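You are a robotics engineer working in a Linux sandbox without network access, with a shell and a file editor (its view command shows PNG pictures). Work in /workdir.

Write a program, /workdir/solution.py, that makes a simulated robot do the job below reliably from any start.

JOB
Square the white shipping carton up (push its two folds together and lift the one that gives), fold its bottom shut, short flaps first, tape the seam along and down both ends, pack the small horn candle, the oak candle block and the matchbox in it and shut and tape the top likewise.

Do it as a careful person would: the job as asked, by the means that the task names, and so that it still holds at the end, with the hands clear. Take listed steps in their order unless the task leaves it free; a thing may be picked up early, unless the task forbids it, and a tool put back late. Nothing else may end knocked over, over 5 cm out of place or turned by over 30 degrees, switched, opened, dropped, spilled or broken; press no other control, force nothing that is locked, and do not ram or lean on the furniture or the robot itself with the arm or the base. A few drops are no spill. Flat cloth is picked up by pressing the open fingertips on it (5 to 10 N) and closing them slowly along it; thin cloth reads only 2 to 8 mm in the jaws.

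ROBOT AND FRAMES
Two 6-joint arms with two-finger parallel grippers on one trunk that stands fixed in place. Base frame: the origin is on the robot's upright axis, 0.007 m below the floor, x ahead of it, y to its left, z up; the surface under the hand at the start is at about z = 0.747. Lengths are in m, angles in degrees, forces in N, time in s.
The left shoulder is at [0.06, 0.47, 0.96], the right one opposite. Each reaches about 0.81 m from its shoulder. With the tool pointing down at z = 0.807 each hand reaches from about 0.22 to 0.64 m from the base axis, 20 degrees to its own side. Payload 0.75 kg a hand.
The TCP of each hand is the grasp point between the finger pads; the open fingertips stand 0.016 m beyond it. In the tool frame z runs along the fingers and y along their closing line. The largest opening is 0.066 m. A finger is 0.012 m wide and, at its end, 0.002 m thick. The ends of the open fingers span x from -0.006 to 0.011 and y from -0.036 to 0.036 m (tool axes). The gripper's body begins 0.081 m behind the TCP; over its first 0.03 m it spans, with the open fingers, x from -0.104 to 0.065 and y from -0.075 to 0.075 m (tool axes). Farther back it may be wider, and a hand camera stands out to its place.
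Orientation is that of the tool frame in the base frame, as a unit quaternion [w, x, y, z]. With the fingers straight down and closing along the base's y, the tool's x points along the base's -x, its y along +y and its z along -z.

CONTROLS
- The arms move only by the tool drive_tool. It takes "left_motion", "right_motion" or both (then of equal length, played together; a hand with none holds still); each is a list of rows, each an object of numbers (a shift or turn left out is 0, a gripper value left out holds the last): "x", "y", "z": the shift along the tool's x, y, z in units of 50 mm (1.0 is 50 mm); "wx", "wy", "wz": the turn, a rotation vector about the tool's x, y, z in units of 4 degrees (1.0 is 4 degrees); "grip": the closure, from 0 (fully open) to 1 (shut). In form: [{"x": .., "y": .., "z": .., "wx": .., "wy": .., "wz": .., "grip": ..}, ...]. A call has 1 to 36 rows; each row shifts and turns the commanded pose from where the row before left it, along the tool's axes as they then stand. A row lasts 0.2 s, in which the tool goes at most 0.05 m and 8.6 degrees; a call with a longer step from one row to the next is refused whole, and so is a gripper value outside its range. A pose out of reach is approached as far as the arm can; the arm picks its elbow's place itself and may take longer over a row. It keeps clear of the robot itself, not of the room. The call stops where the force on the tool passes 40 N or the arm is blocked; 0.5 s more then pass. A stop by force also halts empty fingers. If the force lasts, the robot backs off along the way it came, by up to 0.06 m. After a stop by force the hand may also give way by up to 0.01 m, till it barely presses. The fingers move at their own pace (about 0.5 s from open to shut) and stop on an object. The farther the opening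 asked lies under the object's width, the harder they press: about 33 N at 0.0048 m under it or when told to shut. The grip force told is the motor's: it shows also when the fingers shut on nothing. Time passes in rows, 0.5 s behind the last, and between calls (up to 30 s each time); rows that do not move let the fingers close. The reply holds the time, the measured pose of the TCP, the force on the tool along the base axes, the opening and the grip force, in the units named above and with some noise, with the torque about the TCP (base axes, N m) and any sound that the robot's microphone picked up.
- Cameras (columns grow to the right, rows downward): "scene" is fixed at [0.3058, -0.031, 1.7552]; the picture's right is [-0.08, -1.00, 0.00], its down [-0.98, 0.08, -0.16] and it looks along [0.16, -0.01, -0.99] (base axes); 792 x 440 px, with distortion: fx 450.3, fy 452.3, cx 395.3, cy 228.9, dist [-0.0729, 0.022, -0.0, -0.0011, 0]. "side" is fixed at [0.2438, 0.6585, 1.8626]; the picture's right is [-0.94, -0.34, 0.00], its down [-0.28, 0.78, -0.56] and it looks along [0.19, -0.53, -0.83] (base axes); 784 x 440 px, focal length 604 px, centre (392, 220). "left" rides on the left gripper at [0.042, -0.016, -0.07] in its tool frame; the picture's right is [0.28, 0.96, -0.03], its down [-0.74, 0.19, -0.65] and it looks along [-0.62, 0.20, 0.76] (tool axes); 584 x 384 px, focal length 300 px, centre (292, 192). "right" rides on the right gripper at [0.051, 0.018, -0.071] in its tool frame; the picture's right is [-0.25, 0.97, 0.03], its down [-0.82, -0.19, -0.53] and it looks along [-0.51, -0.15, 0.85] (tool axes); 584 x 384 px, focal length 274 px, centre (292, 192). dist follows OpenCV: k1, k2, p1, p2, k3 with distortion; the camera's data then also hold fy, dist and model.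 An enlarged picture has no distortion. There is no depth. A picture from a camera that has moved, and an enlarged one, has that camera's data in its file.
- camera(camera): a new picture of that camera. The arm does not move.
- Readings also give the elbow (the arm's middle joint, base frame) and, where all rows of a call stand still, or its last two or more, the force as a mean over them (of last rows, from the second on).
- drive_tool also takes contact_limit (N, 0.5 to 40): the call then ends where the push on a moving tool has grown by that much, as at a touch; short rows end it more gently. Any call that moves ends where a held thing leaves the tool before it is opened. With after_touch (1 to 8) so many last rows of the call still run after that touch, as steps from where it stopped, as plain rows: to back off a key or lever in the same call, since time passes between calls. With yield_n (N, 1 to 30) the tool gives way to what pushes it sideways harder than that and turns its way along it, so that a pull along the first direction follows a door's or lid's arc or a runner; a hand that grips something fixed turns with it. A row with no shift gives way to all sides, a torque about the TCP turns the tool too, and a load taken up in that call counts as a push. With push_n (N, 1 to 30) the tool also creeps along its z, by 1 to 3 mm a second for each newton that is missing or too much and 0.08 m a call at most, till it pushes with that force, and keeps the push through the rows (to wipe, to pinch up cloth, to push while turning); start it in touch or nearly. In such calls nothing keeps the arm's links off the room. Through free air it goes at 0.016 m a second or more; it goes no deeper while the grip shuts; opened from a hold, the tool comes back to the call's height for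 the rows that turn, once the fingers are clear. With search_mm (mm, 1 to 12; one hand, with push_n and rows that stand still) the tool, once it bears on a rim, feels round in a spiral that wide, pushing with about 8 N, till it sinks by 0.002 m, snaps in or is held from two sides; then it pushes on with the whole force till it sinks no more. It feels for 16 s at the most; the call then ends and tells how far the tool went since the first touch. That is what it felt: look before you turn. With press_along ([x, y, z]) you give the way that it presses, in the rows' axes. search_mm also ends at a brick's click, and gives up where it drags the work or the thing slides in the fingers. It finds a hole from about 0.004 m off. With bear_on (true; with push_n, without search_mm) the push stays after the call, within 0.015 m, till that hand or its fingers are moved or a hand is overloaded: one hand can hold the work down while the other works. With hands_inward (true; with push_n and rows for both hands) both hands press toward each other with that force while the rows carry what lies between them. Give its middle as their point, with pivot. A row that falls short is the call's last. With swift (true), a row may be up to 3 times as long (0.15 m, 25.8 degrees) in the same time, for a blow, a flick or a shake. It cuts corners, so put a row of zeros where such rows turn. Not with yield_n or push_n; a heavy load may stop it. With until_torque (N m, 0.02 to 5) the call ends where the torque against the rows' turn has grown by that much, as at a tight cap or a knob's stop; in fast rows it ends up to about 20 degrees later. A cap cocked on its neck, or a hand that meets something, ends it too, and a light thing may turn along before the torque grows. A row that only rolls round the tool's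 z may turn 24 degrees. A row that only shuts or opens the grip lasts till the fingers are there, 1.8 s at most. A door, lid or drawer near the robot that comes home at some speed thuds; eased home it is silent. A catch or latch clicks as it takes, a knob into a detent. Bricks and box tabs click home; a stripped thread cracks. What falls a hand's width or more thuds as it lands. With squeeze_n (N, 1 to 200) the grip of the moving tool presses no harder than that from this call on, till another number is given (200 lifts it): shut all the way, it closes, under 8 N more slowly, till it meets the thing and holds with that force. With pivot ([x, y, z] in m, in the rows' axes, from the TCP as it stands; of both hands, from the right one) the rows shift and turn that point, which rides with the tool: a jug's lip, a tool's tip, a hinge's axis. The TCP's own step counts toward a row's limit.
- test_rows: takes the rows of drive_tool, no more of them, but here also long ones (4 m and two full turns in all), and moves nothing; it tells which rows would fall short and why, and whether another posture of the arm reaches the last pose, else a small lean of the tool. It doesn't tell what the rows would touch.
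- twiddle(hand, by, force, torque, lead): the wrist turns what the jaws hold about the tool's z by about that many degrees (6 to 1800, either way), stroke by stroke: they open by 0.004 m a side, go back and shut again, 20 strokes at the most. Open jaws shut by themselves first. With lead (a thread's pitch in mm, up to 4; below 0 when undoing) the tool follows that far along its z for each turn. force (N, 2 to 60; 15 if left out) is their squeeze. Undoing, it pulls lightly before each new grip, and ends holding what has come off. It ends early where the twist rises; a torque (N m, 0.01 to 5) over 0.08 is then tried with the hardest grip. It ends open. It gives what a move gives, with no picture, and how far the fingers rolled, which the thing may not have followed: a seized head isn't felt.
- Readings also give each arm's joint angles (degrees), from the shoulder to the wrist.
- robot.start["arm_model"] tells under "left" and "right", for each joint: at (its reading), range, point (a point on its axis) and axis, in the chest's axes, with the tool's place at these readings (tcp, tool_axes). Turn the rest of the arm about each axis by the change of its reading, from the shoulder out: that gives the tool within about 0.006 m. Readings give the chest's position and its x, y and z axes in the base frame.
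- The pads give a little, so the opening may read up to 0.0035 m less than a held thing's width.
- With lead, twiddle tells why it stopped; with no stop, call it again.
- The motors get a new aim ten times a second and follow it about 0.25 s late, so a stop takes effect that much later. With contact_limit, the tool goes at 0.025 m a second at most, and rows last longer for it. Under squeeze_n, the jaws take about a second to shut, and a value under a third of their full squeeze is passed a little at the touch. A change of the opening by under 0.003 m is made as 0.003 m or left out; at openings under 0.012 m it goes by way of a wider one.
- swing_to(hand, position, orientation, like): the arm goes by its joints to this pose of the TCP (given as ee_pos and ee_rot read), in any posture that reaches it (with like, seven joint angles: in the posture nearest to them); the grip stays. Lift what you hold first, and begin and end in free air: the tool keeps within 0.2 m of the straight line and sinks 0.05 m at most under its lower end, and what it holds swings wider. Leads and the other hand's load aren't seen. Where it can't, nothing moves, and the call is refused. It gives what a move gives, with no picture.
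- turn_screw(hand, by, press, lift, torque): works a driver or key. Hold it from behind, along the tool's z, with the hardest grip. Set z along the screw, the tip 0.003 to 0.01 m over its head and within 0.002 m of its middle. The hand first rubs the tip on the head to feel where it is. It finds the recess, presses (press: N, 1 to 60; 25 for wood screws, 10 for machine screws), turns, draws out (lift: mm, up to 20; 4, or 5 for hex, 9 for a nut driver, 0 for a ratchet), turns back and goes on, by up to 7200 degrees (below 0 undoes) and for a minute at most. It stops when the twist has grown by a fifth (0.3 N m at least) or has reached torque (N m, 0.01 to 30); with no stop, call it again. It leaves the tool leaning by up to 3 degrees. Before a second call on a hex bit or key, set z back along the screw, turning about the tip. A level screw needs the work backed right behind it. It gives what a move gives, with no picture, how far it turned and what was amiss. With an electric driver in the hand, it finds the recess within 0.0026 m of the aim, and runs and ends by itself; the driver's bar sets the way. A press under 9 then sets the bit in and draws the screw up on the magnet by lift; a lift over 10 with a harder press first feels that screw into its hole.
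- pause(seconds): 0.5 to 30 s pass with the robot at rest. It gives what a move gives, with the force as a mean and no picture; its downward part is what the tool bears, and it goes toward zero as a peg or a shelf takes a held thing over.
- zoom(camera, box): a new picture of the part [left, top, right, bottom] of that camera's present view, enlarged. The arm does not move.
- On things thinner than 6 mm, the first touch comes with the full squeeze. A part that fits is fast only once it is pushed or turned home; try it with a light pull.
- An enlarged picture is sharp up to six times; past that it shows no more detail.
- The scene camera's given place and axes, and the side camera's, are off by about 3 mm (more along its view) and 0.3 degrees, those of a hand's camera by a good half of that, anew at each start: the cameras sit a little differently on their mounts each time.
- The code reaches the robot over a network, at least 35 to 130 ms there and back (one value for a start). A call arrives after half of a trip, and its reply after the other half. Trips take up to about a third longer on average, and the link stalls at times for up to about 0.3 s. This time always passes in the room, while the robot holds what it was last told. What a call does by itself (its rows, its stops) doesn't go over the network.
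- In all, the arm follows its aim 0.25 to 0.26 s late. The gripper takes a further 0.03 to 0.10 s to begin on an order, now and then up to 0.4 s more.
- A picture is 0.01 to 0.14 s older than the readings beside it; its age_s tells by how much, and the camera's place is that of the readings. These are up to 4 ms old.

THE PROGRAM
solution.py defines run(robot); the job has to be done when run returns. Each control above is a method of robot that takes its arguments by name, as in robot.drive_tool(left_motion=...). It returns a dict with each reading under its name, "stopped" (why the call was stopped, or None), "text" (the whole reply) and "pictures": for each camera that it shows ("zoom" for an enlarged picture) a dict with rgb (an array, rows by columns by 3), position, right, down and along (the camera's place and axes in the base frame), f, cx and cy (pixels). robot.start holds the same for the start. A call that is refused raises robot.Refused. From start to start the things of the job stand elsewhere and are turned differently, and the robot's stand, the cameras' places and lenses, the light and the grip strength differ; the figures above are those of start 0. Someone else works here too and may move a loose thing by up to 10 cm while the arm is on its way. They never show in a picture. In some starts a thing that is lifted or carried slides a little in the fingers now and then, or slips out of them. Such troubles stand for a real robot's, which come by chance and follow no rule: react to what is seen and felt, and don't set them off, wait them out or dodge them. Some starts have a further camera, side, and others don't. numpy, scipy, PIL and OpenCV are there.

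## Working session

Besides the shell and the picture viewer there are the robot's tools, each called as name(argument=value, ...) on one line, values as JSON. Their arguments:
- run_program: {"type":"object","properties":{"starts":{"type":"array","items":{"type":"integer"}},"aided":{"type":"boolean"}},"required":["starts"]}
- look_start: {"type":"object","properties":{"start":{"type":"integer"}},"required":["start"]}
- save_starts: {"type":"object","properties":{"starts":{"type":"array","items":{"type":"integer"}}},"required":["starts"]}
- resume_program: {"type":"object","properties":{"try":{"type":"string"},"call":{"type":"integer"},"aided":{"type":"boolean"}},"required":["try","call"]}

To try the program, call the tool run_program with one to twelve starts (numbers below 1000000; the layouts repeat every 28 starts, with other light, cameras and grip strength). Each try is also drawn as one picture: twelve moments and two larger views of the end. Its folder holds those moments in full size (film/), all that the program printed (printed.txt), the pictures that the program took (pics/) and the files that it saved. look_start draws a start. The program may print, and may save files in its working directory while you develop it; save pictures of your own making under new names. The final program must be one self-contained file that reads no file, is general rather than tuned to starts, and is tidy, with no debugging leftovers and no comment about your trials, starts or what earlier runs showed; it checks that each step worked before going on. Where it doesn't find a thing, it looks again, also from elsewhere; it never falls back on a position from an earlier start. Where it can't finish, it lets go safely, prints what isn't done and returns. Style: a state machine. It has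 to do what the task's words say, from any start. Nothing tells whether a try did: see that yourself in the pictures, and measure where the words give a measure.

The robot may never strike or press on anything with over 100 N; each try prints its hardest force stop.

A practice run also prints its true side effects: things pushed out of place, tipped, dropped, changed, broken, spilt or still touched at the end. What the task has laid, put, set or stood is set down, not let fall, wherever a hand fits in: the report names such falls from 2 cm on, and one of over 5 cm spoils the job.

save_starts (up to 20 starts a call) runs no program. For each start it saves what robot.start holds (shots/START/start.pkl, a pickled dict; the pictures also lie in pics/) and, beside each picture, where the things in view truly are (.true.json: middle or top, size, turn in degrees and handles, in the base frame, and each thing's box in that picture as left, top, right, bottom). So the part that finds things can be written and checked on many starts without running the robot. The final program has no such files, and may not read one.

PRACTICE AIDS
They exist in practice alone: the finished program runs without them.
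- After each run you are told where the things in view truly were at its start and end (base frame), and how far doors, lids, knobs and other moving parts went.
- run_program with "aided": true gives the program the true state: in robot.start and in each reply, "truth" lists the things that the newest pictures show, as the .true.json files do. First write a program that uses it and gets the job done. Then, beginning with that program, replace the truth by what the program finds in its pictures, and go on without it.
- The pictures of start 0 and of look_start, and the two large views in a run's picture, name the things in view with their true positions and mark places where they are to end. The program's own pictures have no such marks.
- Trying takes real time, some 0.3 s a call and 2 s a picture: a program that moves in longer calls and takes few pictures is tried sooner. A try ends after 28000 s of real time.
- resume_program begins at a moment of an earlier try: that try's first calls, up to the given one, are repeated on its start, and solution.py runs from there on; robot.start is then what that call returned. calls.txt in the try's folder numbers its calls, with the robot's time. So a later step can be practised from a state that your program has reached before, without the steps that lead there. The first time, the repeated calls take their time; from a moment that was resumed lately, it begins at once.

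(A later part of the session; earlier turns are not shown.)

```bash
cd /workdir && cat src/20_carton.py src/50_watch.py
```

```text
# ---------------------------------------------------------------- the carton

LENGTH, WIDTH, HALF_WALL, FLAP, BOARD = 0.22, 0.15, 0.0505, 0.076, 0.004
FLAT_CORNER, FLAT_HEIGHT = 2.0, 0.0066   # the flat carton gapes a little; the height of its middle
BOTTOM, TOP = 0, 1
LONG, SHORT = (0, 2), (1, 3)


def strokes_round(corners, counts):
    """Cuts the sides of a polygon into so many strokes each, of five points each."""
    corners = np.array(corners, float)
    sides = zip(corners, np.roll(corners, -1, axis=0), counts)
    return np.vstack([a + (b - a) * ((np.arange(5 * n) + 0.7) / (5 * n + 0.4)).reshape(n, 5, 1) for a, b, n in sides])


def panel_strokes():
    """Strokes round both faces of the twelve panels, anticlockwise and in half sizes, and their panels."""
    strokes = [strokes_round([(-s, s, -1), (-s, s, 1), (s, s, 1), (s, s, -1)], [3, 8 if panel % 2 == 0 else 6] * 2)
               for panel in range(12) for s in (1, -1)]
    return np.vstack(strokes), np.repeat(np.arange(24) // 2, [len(s) for s in strokes])


PANEL_STROKES, PANEL_OF = panel_strokes()


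class Flap(namedtuple('Flap', 'hinge out axis angle half')):
    """A flap: the middle of its crease, its wall's outward normal, the way it points when unfolded."""

    @property
    def crease(self):
        """The axis about which it folds inward."""
        return cross(self.out, self.axis)

    def along(self, angle=None):
        angle = self.angle if angle is None else angle
        return self.axis * cos(angle) - self.out * sin(angle)

    def normal(self, angle=None):
        return cross(self.along(angle), self.crease)

    def point(self, radius, angle=None):
        return self.hinge + self.along(angle) * radius


class Carton:
    """The tube of four walls with its eight flaps.

    Its x runs along the long walls and its z toward the bottom flaps; `corner` is the
    angle between its walls.
    """

    ink = vec(0.5, -0.4, -0.8)

    def __init__(self, centre, R, corner, folds=None):
        self.centre, self.R, self.corner = centre, R, corner
        self.folds = np.zeros((2, 4)) if folds is None else np.array(folds, float)

    @staticmethod
    def lying(centre, yaw, corner):
        return Carton(centre, frame(cross(heading(yaw), Z), y=Z), corner)

    def moved(self, Q, pivot, step=ZERO):
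        return Carton(pivot + Q @ (self.centre - pivot) + step, Q @ self.R, self.corner, self.folds)

    def nudged(self, x):
        """Shifted by x[:3], turned by x[3:6], opened by x[6] and with its flaps folded on by the rest."""
        rise = self.R[2] @ (heading(self.corner + x[6]) - heading(self.corner)) * WIDTH / 2
        return Carton(self.centre + x[:3] + Z * rise, exp_rot(np.radians(x[3:6])) @ self.R,
                      self.corner + x[6], self.folds + x[7:].reshape(2, 4))

    def resting(self, table):
        """Set level on the table."""
        up = max(np.vstack([self.R.T, -self.R.T]), key=lambda axis: axis[2])
        tilt = cross(up, Z)
        carton = self.moved(exp_rot(tilt / np.sinc(np.arcsin(norm(tilt)) / np.pi)), self.centre)
        lowest = min(box.centre[2] - np.abs(box.R[2]) @ box.half for box in carton.boxes)
        return carton.moved(np.eye(3), ZERO, Z * (table - lowest))

    def opened(self, corner):
        return Carton(self.centre, self.R, corner, self.folds)

    def folded(self, walls, angles):
        """With the upper flaps of these walls at other angles."""
        carton = self.opened(self.corner)
        carton.folds[self.upper, list(walls)] = angles
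        return carton

    def stood(self, x, y, yaw):
        """Slid to that place and turned the shorter way till it runs along that yaw."""
        return self.moved(turn(Z, wrap(yaw - bearing(self.R[:, 0]), 180)), self.centre, level(vec(x, y, 0) - self.centre))

    def lengthwise(self, direction):
        """Its long axis, by the end that points more in that direction."""
        return unit(level(self.R[:, 0])) * np.sign(self.R[:, 0] @ direction)

    def corners(self):
        long = self.R[:, 0] * LENGTH / 2
        short = self.R @ heading(self.corner) * WIDTH / 2
        return self.centre + np.array([-long - short, long - short, long + short, short - long])

    @property
    def upper(self):
        return BOTTOM if self.R[2, 2] > 0 else TOP

    def flap(self, wall, end=None):
        end = self.upper if end is None else end
        a, b = self.corners()[[wall, (wall + 1) % 4]]
        out = cross(unit(b - a), self.R[:, 2])
        axis = self.R[:, 2] * (1 if end == BOTTOM else -1)
        hinge = (a + b + out * BOARD) / 2 + axis * (HALF_WALL - BOARD * (wall in SHORT))
        return Flap(hinge, out, axis, self.folds[end, wall], norm(b - a) / 2 - 0.003)

    def facing(self, direction, walls, end=None):
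        return max((self.flap(wall, end) for wall in walls), key=lambda flap: flap.out @ direction)

    @property
    def lid(self):
        """The middle of its upper side when that is shut."""
        return self.centre + self.flap(0).axis * (HALF_WALL + BOARD / 2)

    @cached_property
    def boxes(self):
        """The walls, the bottom flaps and the top flaps."""
        walls, flaps = [], []
        for end, wall in itertools.product((BOTTOM, TOP), range(4)):
            f = self.flap(wall, end)
            flaps.append(Box(f.point(FLAP / 2), np.column_stack([f.crease, f.normal(), f.along()]),
                             vec(f.half, BOARD / 2, FLAP / 2)))
            if end == BOTTOM:
                height = (f.hinge - self.centre) @ f.axis
                walls.append(Box(f.hinge - f.axis * height, np.column_stack([f.crease, f.out, f.axis]),
                                 vec(f.half + 0.003, BOARD / 2, height)))
        return walls + flaps

    @cached_property
    def faces(self):
        """The strokes round the panels' broad faces, and those faces' normals."""
        centres, axes, halves = (np.array(part)[PANEL_OF] for part in zip(*self.boxes))
        strokes = centres[:, None] + np.einsum('gij,gkj->gki', axes, PANEL_STROKES * halves[:, None])
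        return strokes, axes[:, :, 1] * PANEL_STROKES[:, 0, 1:2]

    def outline(self, eye):
        return self.faces[0]

    def visible(self, strokes, eye):
        middles = strokes.mean(axis=1)
        rays = (eye - middles) / np.linalg.norm(eye - middles, axis=1)[:, None]
        level = PANEL_STROKES[:, :, 2].mean(axis=1)
        on_wall = PANEL_OF < 4
        fold = self.folds[np.where(on_wall, level < 0, PANEL_OF // 4 - 1), PANEL_OF % 4]
        unbent = ((level < -0.999) | on_wall & (level > 0.999)) & (np.abs(fold) < 35)
        seen = (np.sum(self.faces[1] * rays, axis=1) > 0.15) & ~unbent
        seen[seen] = ~shadowed(middles[seen] + self.faces[1][seen] * 0.0005, rays[seen], self.boxes)
        return seen


# ---------------------------------------------------------------- looking

class Watch(Body):
    """Takes pictures and keeps track of where things are."""

    def __init__(self, robot):
        super().__init__(robot)
        self.stands = {name: Stand() for name in robot.start['pictures'] if name in ('scene', 'side')}
        carriers = dict(self.stands, left=self.left, right=self.right)
        self.survey = [View(picture, carriers[name], self.arms) for name, picture in robot.start['pictures'].items()]
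        self.mounts = {view.carrier: view.mount for view in self.survey}
        self.ground, self.sighting = None, []
        self.things, self.lost = {}, {}   # by their kinds: where things lie, and where they left a hand

    def hand_views(self, *arms):
        self.wait(0.5)
        return [View(self.take(self.robot.camera(camera=arm.name))['pictures'][arm.name], arm, self.arms)
                for arm in arms]

    def room_views(self, target=None, radius=0.2):
        """Pictures from the fixed cameras, enlarged round the target if there is one."""
        views = []
        for name, stand in self.stands.items():
            if target is None:
                views.append(View(self.take(self.robot.camera(camera=name))['pictures'][name], stand, self.arms))
                continue
            whole = next(view for view in self.survey if view.carrier is stand)
            size = vec(*whole.rgb.shape[1::-1])
            half = size * min(0.5, radius * whole.focal[1] / norm(target - whole.place()) / size[1])
            middle = whole.project(target)
            if np.all(np.abs(middle - size / 2) < size / 2):
                middle = np.clip(middle, half, size - half)
                reply = self.take(self.robot.zoom(camera=name, box=np.r_[middle - half, middle + half].astype(int).tolist()))
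                views.append(View(reply['pictures']['zoom'], stand, self.arms))
        return views

    def viewpoints(self, arm, target, distance, lean, spare=0.0):
        """The free postures from which the arm's camera sees the target past its fingers, the best first."""
        position, axes = self.mounts[arm]
        gaze = unit(axes[:, 2] - 0.22 * axes[:, 1])
        options = itertools.product((0, 0.08, 0.16, 0.24), (0, -17, 17, 32), range(-165, 180, 15))
        for farther, steeper, aside in sorted(options, key=lambda o: o[0] / 0.08 + abs(o[1]) / 25 + abs(o[2]) / 150):
            R = leaning(heading(bearing(target - arm.shoulder) + aside), lean + steeper)
            easy, path = arm.plan([Way(target - R @ (position + gaze * (distance + farther)), R)])
            if easy > 0 and path[0][4] > 0 and self.slack(arm, path[0]).min() > spare:
                yield path[0]

    def tour(self, arm, target, count, distance=0.28):
        """So many pictures of the target, from poses as different as they can be."""
        postures = np.array(list(itertools.islice(self.viewpoints(arm, target, distance, 0, 0.025), count ** 2 * 2)))
        if not len(postures):
            return []
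        weights = vec(2, 2, 2, 1.5, 1.5, 0.7)
        chosen = [int(np.argmin(np.linalg.norm(postures - np.median(postures, axis=0), axis=1)))]
        while len(chosen) < min(count, len(postures)):
            chosen.append(int(cdist(postures * weights, postures[chosen] * weights).min(axis=1).argmax()))
        views = []
        while chosen:
            nearest = min(chosen, key=lambda i: np.abs(postures[i] - arm.q).max())
            chosen.remove(nearest)
            self.travel(arm, postures[nearest], OPEN)
            views += self.hand_views(arm)
        return views

    def look_at(self, target, distance, lean):
        """Pictures of the target from the fixed cameras and from each free hand."""
        arms = []
        for arm in sorted(self.arms, key=lambda arm: norm(arm.way.p - target)):
            posture = None if arm.busy else next(self.viewpoints(arm, target, distance, lean), None)
            if posture is not None:
                self.travel(arm, posture, OPEN)
                arms.append(arm)
        return self.hand_views(*arms) + self.room_views(target)

    def look_round(self):
        """Finds the flat carton, and by it the table's height and the errors of arms and cameras."""
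        middle = find_flat(self.survey, self.table)[0].centre
        self.survey += self.tour(self.left, vec(0.48, 0.6, self.table), 2, 0.36)
        self.survey += self.tour(self.right, middle, 6)
        self.survey += self.tour(self.right, middle - Y * 0.28, 2, 0.33)
        self.survey += self.room_views()
        self.survey += self.tour(self.left, middle + Y * 0.3 + X * 0.03, 3)
        self.survey += self.tour(self.left, middle + Y * 0.08, 5)
        flats = find_flat(self.survey, self.table)
        found = calibrate(self.survey, max(flats, key=lambda flat: calibrate(self.survey, flat).support))
        if found.support < 0.4:
            raise Trouble('the flat carton is not to be seen')
        self.carton, self.table = found.shape, found.shape.centre[2] - FLAT_HEIGHT
        self.ground = Ground(self.survey, self.table, self.carton)
        for arm in self.arms:
            arm.way = Way(*arm.true_pose(arm.q))

    def clutter(self, but=None):
        """Balls that fill the loose things on the table."""
        return np.vstack([vec(9, 9, 9, 0), self.ground.heaps]
                         + [thing.balls for kind, thing in self.things.items() if kind is not but])

    def seek(self, views, kind, region):
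        """Searches a region of the plan, beside the carton and the other things."""
        points = PLAN[region] + Z * (self.table + 0.006)
        region[region] = ((box_distance(points, self.carton.boxes) > 0.006)
                          & (cdist(points[:, :2], self.clutter(kind)[:, :2]).min(axis=1) > 0.03))
        return search(views, kind, self.table, region)

    def find(self, kind, near=None):
        """Finds a thing anywhere on the table, or near where it was, from more and more sides."""
        if near is None:
            views, region = list(self.survey), self.ground.room > (-0.04 if kind is Gun else 0.005)
        else:
            views, region = self.look_at(near, 0.3, 0), np.linalg.norm(PLAN - level(near), axis=2) < 0.17
        for count in (2, 3, 0):
            found = self.seek(views, kind, region)
            if found.support > kind.sure * (1 if count else 0.75):
                self.things[kind] = found.shape
                return
            target = found.shape.centre if near is None else near
            views += self.tour(self.left if target[1] > 0 else self.right, target, count, 0.25)
        raise Trouble('the %s is not to be seen' % kind.name)

    def see_thing(self, kind, arm):
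        """Makes sure from close by that a thing still lies where it was."""
        thing = self.things[kind]
        views = self.hand_views(arm)
        found = best_fit(fit_thing(views, thing.nudged([*thing.R[:, 1] * aside, 0, 0]), 0.005) for aside in (0, 0.008, -0.008))
        if found.support > 0.45 and found.count >= 8:
            self.things[kind] = found.shape
        else:
            self.find(kind, thing.centre)

    def see_gun(self, arm):
        """Finds how the gun sits in the jaws."""
        gun = arm.grip.carried(*arm.pose())
        views = self.look_at(gun.at(Gun.roller * 0.7), 0.25, 50)

        def slid(start):
            return fit(views, lambda x: Gun(gun.centre + gun.R @ (start + x[:3]), gun.R @ exp_rot(np.radians(x[3:]))),
                       [0.006, 0.001, 0.005, 1, 4, 3], 0.006)

        found = best_fit(slid(start * 0.008) for start in (ZERO, X, -X, Z, -Z))
        if found.support > 0.38:
            arm.grip = found.shape.gripped(*arm.pose())

    def see_carton(self, *guesses):
        """Looks at the carton and takes the guess that turns out right, corrected."""
        guesses = [guess.resting(self.table) for guess in guesses or [self.carton]]
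        self.carton = guesses[0]
        self.sighting = self.look_at(self.carton.centre + Z * 0.015, 0.36, 15)
        self.carton = self.recognise(self.sighting, guesses).shape

    def see_flat(self, guess):
        self.sighting = self.look_at(guess.centre, 0.4, 0)
        self.carton = self.recognise(self.sighting, [guess] + find_flat(self.sighting, self.table)).shape

    def recognise(self, views, guesses, aloft=False):
        return best_fit(fit_carton(views, guess, 0.02, aloft=aloft) for guess in guesses)

    def glance(self, *arms):
        """Makes sure from where the hands are that the carton still stands where it was."""
        views = self.hand_views(*arms) + self.room_views(self.carton.centre)
        found = fit_carton(views, self.carton, 0.008, 0.3)
        if found.support > 0.35 and np.abs(found.shape.corners() - self.carton.corners()).max() < 0.007:
            self.carton = fit_carton(views + self.sighting, found.shape, 0.002, 0.3).shape
        else:
            self.see_carton()
```

```bash
cd /workdir && cat src/30_vision.py src/55_hands.py
```

```text
# ---------------------------------------------------------------- seeing

# Turns log RGB into brightness and two colour channels. Colour counts more, as shadows leave it alone.
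CONTRAST = np.array([[1 / 3, 1 / 3, 1 / 3], [1.3, -1.3, 0], [0.6, 0.6, -1.2]], np.float32)
LOGARITHM = np.log(np.arange(256, dtype=np.float32) + 14)


def sample(image, pixels, outside=0):
    flat = pixels.reshape(-1, pixels.shape[-2], 2).astype(np.float32)
    values = cv2.remap(image, flat, None, cv2.INTER_LINEAR, borderValue=outside)
    return values.reshape(pixels.shape[:-1] + image.shape[2:])


class Stand:
    """How a fixed camera truly sits."""

    def __init__(self):
        self.error = np.zeros(6)


class View:
    """A picture, with its camera's place and the parts that the arms hide."""

    def __init__(self, picture, carrier, arms):
        self.carrier = carrier
        self.rgb = np.ascontiguousarray(picture['rgb'], np.uint8)
        self.focal = vec(picture['f'], picture.get('fy', picture['f']))
        self.middle = vec(picture['cx'], picture['cy']) - 0.5
        self.distortion = picture.get('dist')
        position = vec(*picture['position'])
        axes = frame(vec(*picture['along']), x=vec(*picture['right']))
        if isinstance(carrier, Arm):
            p, R = carrier.read_pose
            position, axes, self.q = R.T @ (position - p), R.T @ axes, carrier.read
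        self.mount = position, axes
        self.postures = [(arm, arm.read, arm.width) for arm in arms]
        self.place()
        self.mask()

    def place(self):
        position, axes = self.mount
        if isinstance(self.carrier, Arm):
            p, R = self.carrier.true_pose(self.q)
            self.eye, self.axes = p + R @ (position + self.carrier.eye_error), R @ axes
        else:
            self.eye, self.axes = position + self.carrier.error[:3], exp_rot(self.carrier.error[3:]) @ axes
        return self.eye

    def project(self, points):
        local = (points - self.eye) @ self.axes
        flat = local[..., :2] / np.maximum(local[..., 2:], 1e-3)
        if self.distortion is not None:
            k1, k2, p1, p2 = self.distortion[:4]
            square = np.minimum(np.sum(flat ** 2, axis=-1, keepdims=True), 2)
            flat = (flat * (1 + k1 * square + k2 * square ** 2 + 2 * (flat @ [p2, p1])[..., None])
                    + square * [p2, p1])
        return np.clip(flat * self.focal + self.middle, -2e4, 2e4)

    def mask(self):
        hidden = np.zeros(self.rgb.shape[:2], np.uint8)
        rim = np.array([d for d in itertools.product((-1, 0, 1), repeat=3) if any(d)], float)
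        rim /= np.linalg.norm(rim, axis=1)[:, None]
        for arm, q, width in self.postures:
            balls = arm.balls(q, width)
            own = arm is self.carrier
            for part in FINGER_PARTS if own else FINGER_PARTS + ARM_PARTS:
                points = balls[part, None, :3] + rim * (balls[part, None, 3:] + (0.003 if own else 0.008))
                points = points[(points - self.eye) @ self.axes[:, 2] > 0.01]
                if len(points):
                    cv2.fillConvexPoly(hidden, cv2.convexHull(self.project(points).astype(np.int32)), 1)
        self.free = 1 - hidden.astype(np.float32)

    def shows(self, points):
        return sample(self.free, self.project(points)) > 0.99

    @lru_cache(maxsize=28)
    def blurred(self, sigma):
        return cv2.GaussianBlur(cv2.transform(cv2.LUT(self.rgb, LOGARITHM), CONTRAST), (0, 0), sigma)

    def edges(self, shape, spread):
        """Looks for each visible stroke of a shape's outline, about `spread` metres to either side.

        Gives the strokes' indices, their normals, where their middles are seen and how clearly.
        """
        strokes = shape.outline(self.eye)
        pixels = self.project(strokes)
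        chord = pixels[:, -1] - pixels[:, 0]
        length = np.linalg.norm(chord, axis=1)
        index = np.flatnonzero(shape.visible(strokes, self.eye) & self.shows(strokes).all(axis=1) & (length > 3))
        if not len(index):
            return index, np.zeros((0, 2)), np.zeros((0, 2)), np.zeros(0)
        pixels, normal = pixels[index], (chord[:, ::-1] * [1, -1])[index] / length[index, None]
        width = max(1.0, spread * self.focal[0] / norm(strokes[index].mean(axis=(0, 1)) - self.eye))
        blur = float(np.clip(2 ** np.round(np.log2(width / 5)), 0.7, 4))
        steps = np.arange(-np.ceil(4 * width / blur) - 4, np.ceil(4 * width / blur) + 5) * blur / 2
        grid = pixels[:, :, None] + steps[:, None] * normal[:, None, None]
        profile = sample(self.blurred(blur), grid).mean(axis=1)
        free = sample(self.free, grid).min(axis=1) > 0.99
        change = profile[:, 6:] - profile[:, :-6]
        ink = np.broadcast_to(shape.ink, (len(strokes), 3))[index, None]
        size = np.linalg.norm(change, axis=2) * np.where(np.sum(change * ink, axis=2) < 0, 0.3, 1)
        before, here, after = size[:, :-2], size[:, 1:-1], size[:, 2:]
        peak = (here >= before) & (here > after) & free[:, :-8] & free[:, 8:]
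        strength = peak * here ** 2 / (here ** 2 + 0.12 ** 2)
        offset = steps[4:-4] + blur / 4 * (after - before) / np.maximum(2 * here - before - after, 1e-6) * peak
        best = np.arange(len(index)), np.argmax(strength * np.exp(-0.5 * (offset / width) ** 2), axis=1)
        return index, normal, pixels.mean(axis=1) + offset[best][:, None] * normal, strength[best]


Fit = namedtuple('Fit', 'shape support count error')


def fit(views, build, sigma, spread):
    """Moves the shape build(x) onto the edges in the views; x has the prior spread `sigma`.

    Gives the shape, the share of its visible outline that is borne out, how many strokes
    that outline has, and how unsure x remains.
    """
    sigma = np.array(sigma, float)
    x = np.zeros(len(sigma))

    def misfit(values):
        shape = build(values * sigma)
        return np.concatenate([
            np.sum((view.project(shape.outline(view.place())[index]).mean(axis=1) - seen) * normal, axis=1)
            for view, (index, normal, seen, _) in zip(views, found)])

    for reach in np.r_[np.geomspace(spread, 0.001, int(2.5 * np.log(spread / 0.001)) + 2), 0.001]:
        shape = build(x * sigma)
        scales = [view.focal[0] / norm(view.place() - shape.centre) for view in views]
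        found = [view.edges(shape, reach) for view in views]
        strength = np.concatenate([f[3] for f in found])
        noise = np.concatenate([np.full(len(f[0]), np.hypot(0.4, 0.4 * reach * s)) for f, s in zip(found, scales)])
        residual = misfit(x) / noise
        jacobian = np.column_stack([(misfit(x + d * 0.01) / noise - residual) / 0.01 for d in np.eye(len(x))])
        step = np.zeros(len(x))
        for _ in range(6):
            weighted = jacobian.T * strength / (1 + (residual + jacobian @ step) ** 2) / 2
            information = weighted @ jacobian + np.eye(len(x))
            step = -np.linalg.solve(information, weighted @ residual + x)
        x = x + step
    support = np.sum(strength / (1 + (residual + jacobian @ step) ** 4 / 30)) / max(len(strength), 1)
    return Fit(build(x * sigma), support, len(strength), np.sqrt(np.diag(np.linalg.inv(information))) * sigma)


def best_fit(fits):
    return max(fits, key=lambda found: found.support)


def calibrate(views, carton):
    """Finds the arms' and the cameras' errors from their views of the flat carton."""
    carriers = list(dict.fromkeys(view.carrier for view in views))
    priors = [ARM_ERRORS if isinstance(c, Arm) else np.repeat([0.004, 0.006], 3) for c in carriers]
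    sigma = [vec(0.03, 0.03, 0.015, 6, 0.3)] + priors

    def build(x):
        place, *errors = np.split(x, np.cumsum([len(s) for s in sigma])[:-1])
        for carrier, error in zip(carriers, errors):
            carrier.error = error
        return Carton.lying(carton.centre + place[:3], bearing(carton.R[:, 0]) + place[3], carton.corner + place[4])

    return fit(views, build, np.concatenate(sigma), 0.03)


def fit_carton(views, carton, spread, loose=1.0, aloft=False):
    """Fits the carton's pose; `loose` tells how far its walls and flaps may have swung."""
    folds = np.full((2, 4), 3.0)
    folds[carton.upper] = 10
    folds[carton.folds.min(axis=1) > 80] = 0.3
    rocking = vec(0.002, 1.5, 1.5) * (4 if aloft else 1)
    return fit(views, carton.nudged, np.r_[spread * 2, spread * 2, rocking, 8, 6 * loose, folds.ravel() * loose], spread)


# A plan of the table, in which things are searched for.
CELL = 0.003
PLAN = np.stack(np.meshgrid(np.arange(0.14, 0.8, CELL), np.arange(-0.85, 0.9, CELL), 0, indexing='ij'), -1)[:, :, 0]


def cells(points):
    """The columns and rows of points in the plan."""
    return ((points - PLAN[0, 0]) / CELL)[..., 1::-1]


def disc(radius):
    return cv2.getStructuringElement(cv2.MORPH_ELLIPSE, (2 * round(radius / CELL) + 1,) * 2)


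def plan_pictures(views, height, blur=0.7):
    """What each view shows of a level plane, and where it shows it."""
    for view in views:
        pixels = view.project(PLAN + Z * height)
        yield sample(view.blurred(blur), pixels), (sample(view.free, pixels) > 0.99).astype(np.float32)


def find_flat(views, table):
    """The two ways in which the flat carton may lie on the whitest rectangle of its size."""
    total, weight = 0, 0.3
    for colours, shown in plan_pictures(views, table + 0.01):
        white = colours @ Carton.ink
        if shown.sum() > 2000:
            low, high = np.percentile(white[shown > 0], [15, 93])
            total = total + shown * np.clip((white - low) / max(high - low, 0.3) - 0.55, -0.4, 0.4)
            weight = weight + shown
    white = (total / weight).astype(np.float32)
    offsets = np.stack(np.mgrid[-95:96, -95:96], -1) * CELL
    reachable = (PLAN[..., 0] > 0.28) & (PLAN[..., 0] < 0.62) & (np.abs(PLAN[..., 1]) < 0.45)
    found = []
    for yaw in range(-150, 30, 5):
        beyond = np.max(np.abs(offsets @ turn(Z, yaw)[:2, :2]) - [(LENGTH + WIDTH) / 2, HALF_WALL + FLAP], axis=2)
        inside, around = beyond < 0, (beyond > 0) & (beyond < 0.04)
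        score = cv2.filter2D(white, -1, inside / inside.sum() - 0.8 * around / around.sum()) * reachable
        found.append((score.max(), yaw, PLAN.reshape(-1, 3)[score.argmax()]))
    _, yaw, centre = max(found, key=lambda f: f[0])
    return [Carton.lying(centre + Z * (table + FLAT_HEIGHT), yaw + k, FLAT_CORNER) for k in (0, 180)]


def fit_thing(views, thing, spread, lift=0.001):
    views = [view for view in views if view.shows(thing.balls[None, :, :3]).any()] or views[:1]
    return fit(views, thing.nudged, [spread * 2, spread * 2, lift, 15, thing.size_spread], spread)


def refit(views, thing):
    """The best of the fits from the thing's pose and from those that look much like it."""
    return best_fit(fit_thing(views, thing.nudged([*thing.R[:, 0] * slide, turned, 0]), 0.004) for slide, turned in thing.look_alikes)


def match_scores(views, strokes, ink, table, yaws):
    """How well level strokes match the views at each yaw and each spot of the plan."""
    total, weight = 0, 1.0
    for colours, shown in plan_pictures(views, table + strokes[..., 2].mean()):
        inked = cv2.morphologyEx(colours @ ink.astype(np.float32), cv2.MORPH_CLOSE, disc(0.006))
        slope = np.stack(np.gradient(cv2.GaussianBlur(inked, (0, 0), 0.9)))
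        shown = cv2.erode(shown, disc(0.009))
        total = total + slope * shown / (np.hypot(*slope) + 0.06)
        weight = weight + shown
    slopes = total / weight
    inward = np.cross(Z, strokes[:, -1] - strokes[:, 0])
    inward = np.repeat(inward / np.linalg.norm(inward, axis=1)[:, None], 5, axis=0)
    half = int(np.linalg.norm(strokes, axis=2).max() / CELL) + 2
    scores = []
    for yaw in yaws:
        Q = turn(Z, yaw)
        stencil = np.zeros((2 * half + 1, 2 * half + 1, 2), np.float32)
        spots = np.round(strokes.reshape(-1, 3) @ Q.T / CELL).astype(int) + half
        np.add.at(stencil, (spots[:, 0], spots[:, 1]), (inward @ Q.T)[:, :2] / len(inward))
        scores.append(sum(cv2.filter2D(slopes[k], -1, stencil[..., k]) for k in (0, 1)))
    return np.array(scores, np.float32)


def blot_scores(views, balls, table, region, yaws):
    """How well a round body matches what is darker and redder than the wood, at each yaw and spot of the plan."""
    shades = [np.zeros(region.shape, np.float32)]
    for colours, shown in plan_pictures(views, table + balls[:, 2].mean()):
        if shown[region].sum() > 1000:
            brown = colours @ BROWN.astype(np.float32)
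            shades.append(np.where(shown > 0, brown - np.median(brown[region & (shown > 0)]), np.float32(9)))
    shades = np.sort(shades, axis=0)
    shade = np.take_along_axis(shades, np.sum(shades < 9, axis=0)[None] // 2, axis=0)[0].clip(0, 0.4) * region
    offsets = np.stack(np.mgrid[-42:43, -42:43], -1).reshape(-1, 2) * CELL
    spine = CubicSpline(np.linspace(0, 1, len(balls)), balls)(np.linspace(0.1, 1, 30))
    scores = []
    for yaw in yaws:
        beyond = (cdist(offsets @ turn(Z, yaw)[:2, :2], spine[:, :2]) - spine[:, 3]).min(axis=1).reshape(85, 85)
        inside, around = beyond < 0, (beyond > 0.003) & (beyond < 0.02)
        scores.append(cv2.filter2D(shade, -1, inside / inside.sum() - around / around.sum()))
    return np.array(scores)


def search(views, kind, table, region):
    """The best fit of a thing of this kind within a region of the plan."""
    model = kind(ZERO, np.eye(3))
    yaws = np.arange(0, kind.symmetry, 9)
    if kind is Horn:
        scores = blot_scores(views, model.balls, table, region, yaws)
    else:
        parts = model.parts(Z * 9000)
        scores = sum(match_scores(views, strokes / 1000, ink, table, yaws) for strokes, ink in parts if ink is parts[0][1])
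    scores *= region
    found = []
    while len(found) < 60 and not any(f.support > kind.sure for f in found):
        best, *spot = np.unravel_index(scores.argmax(), scores.shape)
        centre = PLAN[tuple(spot)]
        rough = fit_thing(views, kind(centre + Z * table, turn(Z, yaws[best])), 0.006)
        found.append(refit(views, rough.shape) if rough.support > 0.3 else rough)
        distance = np.linalg.norm(PLAN - centre, axis=2)
        scores[:, distance < 0.04] *= 0.9
        scores[(np.abs(wrap(yaws - yaws[best], kind.symmetry)) < 46)[:, None, None] & (distance < 0.015)] = 0
    return best_fit(found)


def plan_tints(views, height, wood, share):
    """How the colour of a level plane differs from the table's, which is seen in the region `wood`.

    Of the views of each spot, that one counts which has this share of them nearer to the table's colour.
    """
    pictures = list(zip(views, plan_pictures(views, height)))
    tints = []
    for view, (colours, shown) in pictures:
        samples = np.vstack([c[(s > 0) & wood] for v, (c, s) in pictures if v.carrier is view.carrier])
        if len(samples) > 200:
            tints.append(np.where(shown[..., None] > 0, colours[..., 1:] - np.median(samples[:, 1:], axis=0), 9))
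    tints = np.array(tints)
    order = np.argsort(np.linalg.norm(tints, axis=3), axis=0)
    pick = np.take_along_axis(order, (np.sum(tints[..., 0] < 9, axis=0)[None] * share).astype(int), axis=0)
    return cv2.medianBlur(np.take_along_axis(tints, pick[..., None], axis=0)[0].astype(np.float32), 3)


def outlines(region, smallest):
    """The outlines of those patches of a region that a disc of this radius fits into."""
    opened = cv2.morphologyEx(region.astype(np.uint8), cv2.MORPH_OPEN, disc(smallest))
    return cv2.findContours(opened, cv2.RETR_EXTERNAL, cv2.CHAIN_APPROX_SIMPLE)[0]


class Ground:
    """Where the table is bare, or will be once the loose things are gone, where it is plain, and where shirts lie."""

    def __init__(self, views, table, flat):
        beside = box_distance(PLAN.reshape(-1, 3) + Z * table, flat.boxes).reshape(PLAN.shape[:2])
        wood = (beside > 0.015) & (beside < 0.085)
        tint = plan_tints(views, table, wood, 0.34)
        self.plain = (cv2.morphologyEx(tint, cv2.MORPH_GRADIENT, disc(0.075)).max(axis=2) < 0.3) & (tint[..., 0] < 9)
        self.bare, cloth = np.zeros((2, *wood.shape), np.uint8)
        patches = outlines((np.linalg.norm(tint, axis=2) < 0.3) | (beside < 0.008), 0.006)
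        cv2.drawContours(self.bare, [max(patches, key=cv2.contourArea)], 0, 1, cv2.FILLED)
        blue = plan_tints(views, table + 0.04, wood, 0.5) @ [0.3, -1]
        for patch in outlines(blue > 0.75 * np.percentile(blue, 99), 0.006):
            if cv2.contourArea(patch) * CELL ** 2 > 0.004:
                cv2.fillConvexPoly(cloth, cv2.convexHull(patch), 1)
        self.bare[cloth > 0] = 0
        heaps = PLAN[::5, ::5][cv2.erode(cloth, disc(0.006))[::5, ::5] > 0] + Z * (table + 0.025)
        self.heaps = np.c_[heaps, np.full(len(heaps), 0.02)]
        self.room = None
        self.add([])

    def add(self, things):
        """Counts the places of these loose things as bare."""
        for thing in things:
            for ball in thing.balls:
                cv2.circle(self.bare, cells(ball[:3]).astype(int).tolist(), int((ball[3] + 0.012) / CELL), 1, cv2.FILLED)
        inside, outside = (cv2.distanceTransform(part, cv2.DIST_L2, 5) for part in (self.bare, 1 - self.bare))
        self.room = (inside - outside) * CELL

    def margin(self, points):
        """How far the points lie inside the bare part."""
        return sample(self.room, cells(points)[None], -0.1)[0]


# ---------------------------------------------------------------- handling

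PAD = vec(0.004, 0, 0)             # where the fingers pinch a flap
HEEL = vec(0.011, 0, 0.016)        # the corner of a leaning fingertip that touches down
TOE = vec(-0.003, 0, 0.016)        # and the one that leads
GRASP_LEANS = 25, 15, 35
DRAGGING_OPTIONS = [(30, 20, 38, 45), (0, 20, -20, 40)]   # the hand's lean, and its turn from the line to its shoulder


class Hands(Watch):
    """Chooses among ways of doing a thing, and takes and puts down loose things."""

    def __init__(self, robot):
        super().__init__(robot)
        self.option, self.failures = None, Counter()   # the options in use, and how often each has failed

    def merit(self, runs, but=None):
        """How many degrees of the joints, or millimetres of room, runs of way points have to spare."""
        plans = {arm: arm.plan(run) for arm, run in runs.items()}
        worst = min(easy for easy, _ in plans.values())
        if worst < -20:
            return worst
        balls = [[arm.balls(q, way.opening) for q, way in zip(plans[arm][1], run)] for arm, run in runs.items()]
        gaps = [ball_gap(a, b) - 0.005 for a, b in zip(*balls)] if len(balls) == 2 else []
        swept = np.vstack([b[7:] for path in balls for b in path])
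        ideal = [arm.ideal_hand(q) for arm in runs for q in plans[arm][1]]
        gaps += [box_gap(np.vstack([swept] + ideal), [PLATFORM]) - 0.003, ball_gap(swept, self.clutter(but))]
        if but:
            gaps.append(box_gap(swept, self.carton.boxes))
        return min(worst, 1000 * min(gaps))

    def choose(self, build, options, but=None):
        """The merit of the first options with which build() gives easy runs, or else of the best, and the options."""
        tried = []
        for option in itertools.product(*options):
            tried.append((min(self.merit(build(*option), but), 5) - 4 * self.failures[option], option))
            if tried[-1][0] > 4:
                break
        return max(tried, key=lambda t: t[0])

    def easiest(self, build, *options):
        return build(*self.choose(build, options)[1])

    def approach(self, build, *options, kind=None):
        """Brings the hands to where the runs of build() begin and looks again from there; gives the runs."""
        for _ in range(4):
            merit, option = self.choose(build, options, kind)
            if merit < -25:
                raise Trouble('the work is out of reach')
            self.option, runs = option, build(*option)
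            self.reach(runs)
            if kind:
                self.see_thing(kind, *runs)
            else:
                self.glance(*runs)
            if self.arrived(build(*option), 0):
                if not kind:
                    return build(*option)
                self.hover(build(*option))
                self.see_thing(kind, *runs)
                if self.arrived(build(*option), 1):
                    return {arm: run[1:2] + run[1:] for arm, run in build(*option).items()}
        raise Trouble('the work does not stay in its place')

    def arrived(self, runs, index):
        return all(norm(run[index].p - arm.way.p) < 0.02 and angle_between(run[index].R, arm.way.R) < 12
                   for arm, run in runs.items())

    def hover(self, runs):
        """Goes exactly to the second way points of the runs."""
        self.move(part(runs, 0, 2))
        self.settle(*runs)

    def descend(self, runs, speed=0.06):
        self.hover(runs)
        self.move(part(runs, 2), speed)

    def feel(self, runs):
        """Presses on as the first way points say; gives the runs, shifted to where the hands met the surface."""
        self.move(part(runs, 0, 1), 0.03)
        felt = {}
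        for arm, run in runs.items():
            p, R, _, force, at = run[0]
            off = unit(force) * np.clip(unit(force) @ (arm.point(at) - p - R @ at), -0.015, 0.015)
            felt[arm] = [way._replace(p=way.p + off) for way in run]
        return felt

    def grasp_run(self, arm, thing, *option):
        way = thing.grasp(*option)
        return {arm: [backed(way, 0.09), backed(way, 0.04), way, backed(way, 0, Z * 0.085)]}

    def pick(self, arm, kind, *options):
        runs = self.approach(lambda *option: self.grasp_run(arm, self.things[kind], *option), *options, kind=kind)
        self.descend(part(runs, 0, 3))
        self.jaws(0, arm, squeeze_n=kind.squeeze)
        thing = self.things[kind]
        askew = wrap(bearing(arm.way.R[:, 1]) - bearing(thing.R[:, 1]) - kind.turns[0], 90)
        arm.grip, arm.busy = thing.nudged(vec(0, 0, 0, askew, 0)).gripped(*arm.way[:2]), True
        self.check_grip(arm)
        self.move({arm: arm.shifted(Z * 0.085)}, 0.06)
        self.check_grip(arm)

    def holds(self, arm):
        return arm.grip is not None and abs(arm.width - arm.grip.width) < 0.011

    def check_grip(self, arm):
        if not self.holds(arm):
            raise Trouble('the %s is not in the jaws' % arm.grip.name)

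    def release(self, arm):
        arm.grip, arm.busy = None, False
        self.jaws(min(OPEN, arm.width + 0.016), arm, squeeze_n=200)

    def laying_run(self, arm, thing):
        way = placed(thing.centre, thing.R @ arm.grip.R.T, at=arm.grip.centre)
        return {arm: [backed(way, 0, Z * 0.085), way]}

    def put(self, arm, thing):
        """Lays what the arm holds down in the pose of `thing`."""
        runs = self.laying_run(arm, thing)
        self.reach(runs)
        self.check_grip(arm)
        self.move(runs, 0.06)
        self.things[type(thing)] = thing
        self.release(arm)
        self.move({arm: [backed(arm.way, 0.03), backed(arm.way, 0.03, Z * 0.06)]})

    def put_back(self, arm):
        home = self.things[type(arm.grip)]
        poses = [home.nudged(vec(0, 0, 0, turned, 0)) for turned in (0, 5, -5, 10, -10)]
        self.put(arm, *self.choose(lambda pose: self.laying_run(arm, pose), [poses], type(home))[1])

    def dragging_run(self, arm, track, turned, opening, lean, aside):
        """The fingertips press on a thing and slide it over the table, along a track of points."""
        toward = bearing(track[0] - arm.shoulder) + aside * arm.sign
        slid = [placed(point, leaning(heading(toward + by), lean), opening, -Z * 6, HEEL)
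                for point, by in zip(track, np.linspace(0, turned, len(track)))]
        return {arm: [backed(slid[0], 0, Z * 0.085), backed(slid[0], 0, Z * 0.025), *slid,
                      backed(slid[-1], 0), backed(slid[-1], 0, Z * 0.085)]}

    def drag(self, build, *options, kind=None):
        runs = self.approach(build, *options, kind=kind)
        self.move(part(runs, 0, 2), 0.06)
        self.move(self.feel(part(runs, 2)), 0.035)

    def withdraw(self, arm):
        """Takes a hand a little way off the work, along its fingers if it can."""
        def run(back, up, lean):
            way = backed(arm.way, back, Z * up)
            return {arm: [swung(way, way.p, cross(way.p - arm.shoulder, Z), lean)]}

        if self.slack(arm, arm.q).min() < -0.005:
            self.move(self.easiest(run, (0,) if arm.grip else (0.045, 0.02, 0), (0.05,) if arm.grip else (0.025, 0.05), (0, 8, 16)), 0.06)

    def let_go(self):
        """Sets down what the hands hold and takes them off the work."""
        for arm in self.arms:
            self.anchor(arm)
        pinching = [arm for arm in self.arms if arm.grip is None and arm.squeeze > 8 and 0.001 < arm.width < 0.007]
        if pinching:
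            with suppress(Trouble):
                self.move({arm: arm.shifted(-Z * 0.09) for arm in pinching}, 0.025, contact_limit=7)
        for arm in sorted(self.arms, key=self.holds, reverse=True):
            if not self.holds(arm):
                if arm.grip:
                    self.lost[type(arm.grip)] = level(arm.point()) + Z * self.table
                with suppress(Trouble):
                    self.release(arm)
            with suppress(Trouble):
                self.withdraw(arm)
        for arm in self.arms:
            if self.holds(arm):
                self.put_back(arm)
```

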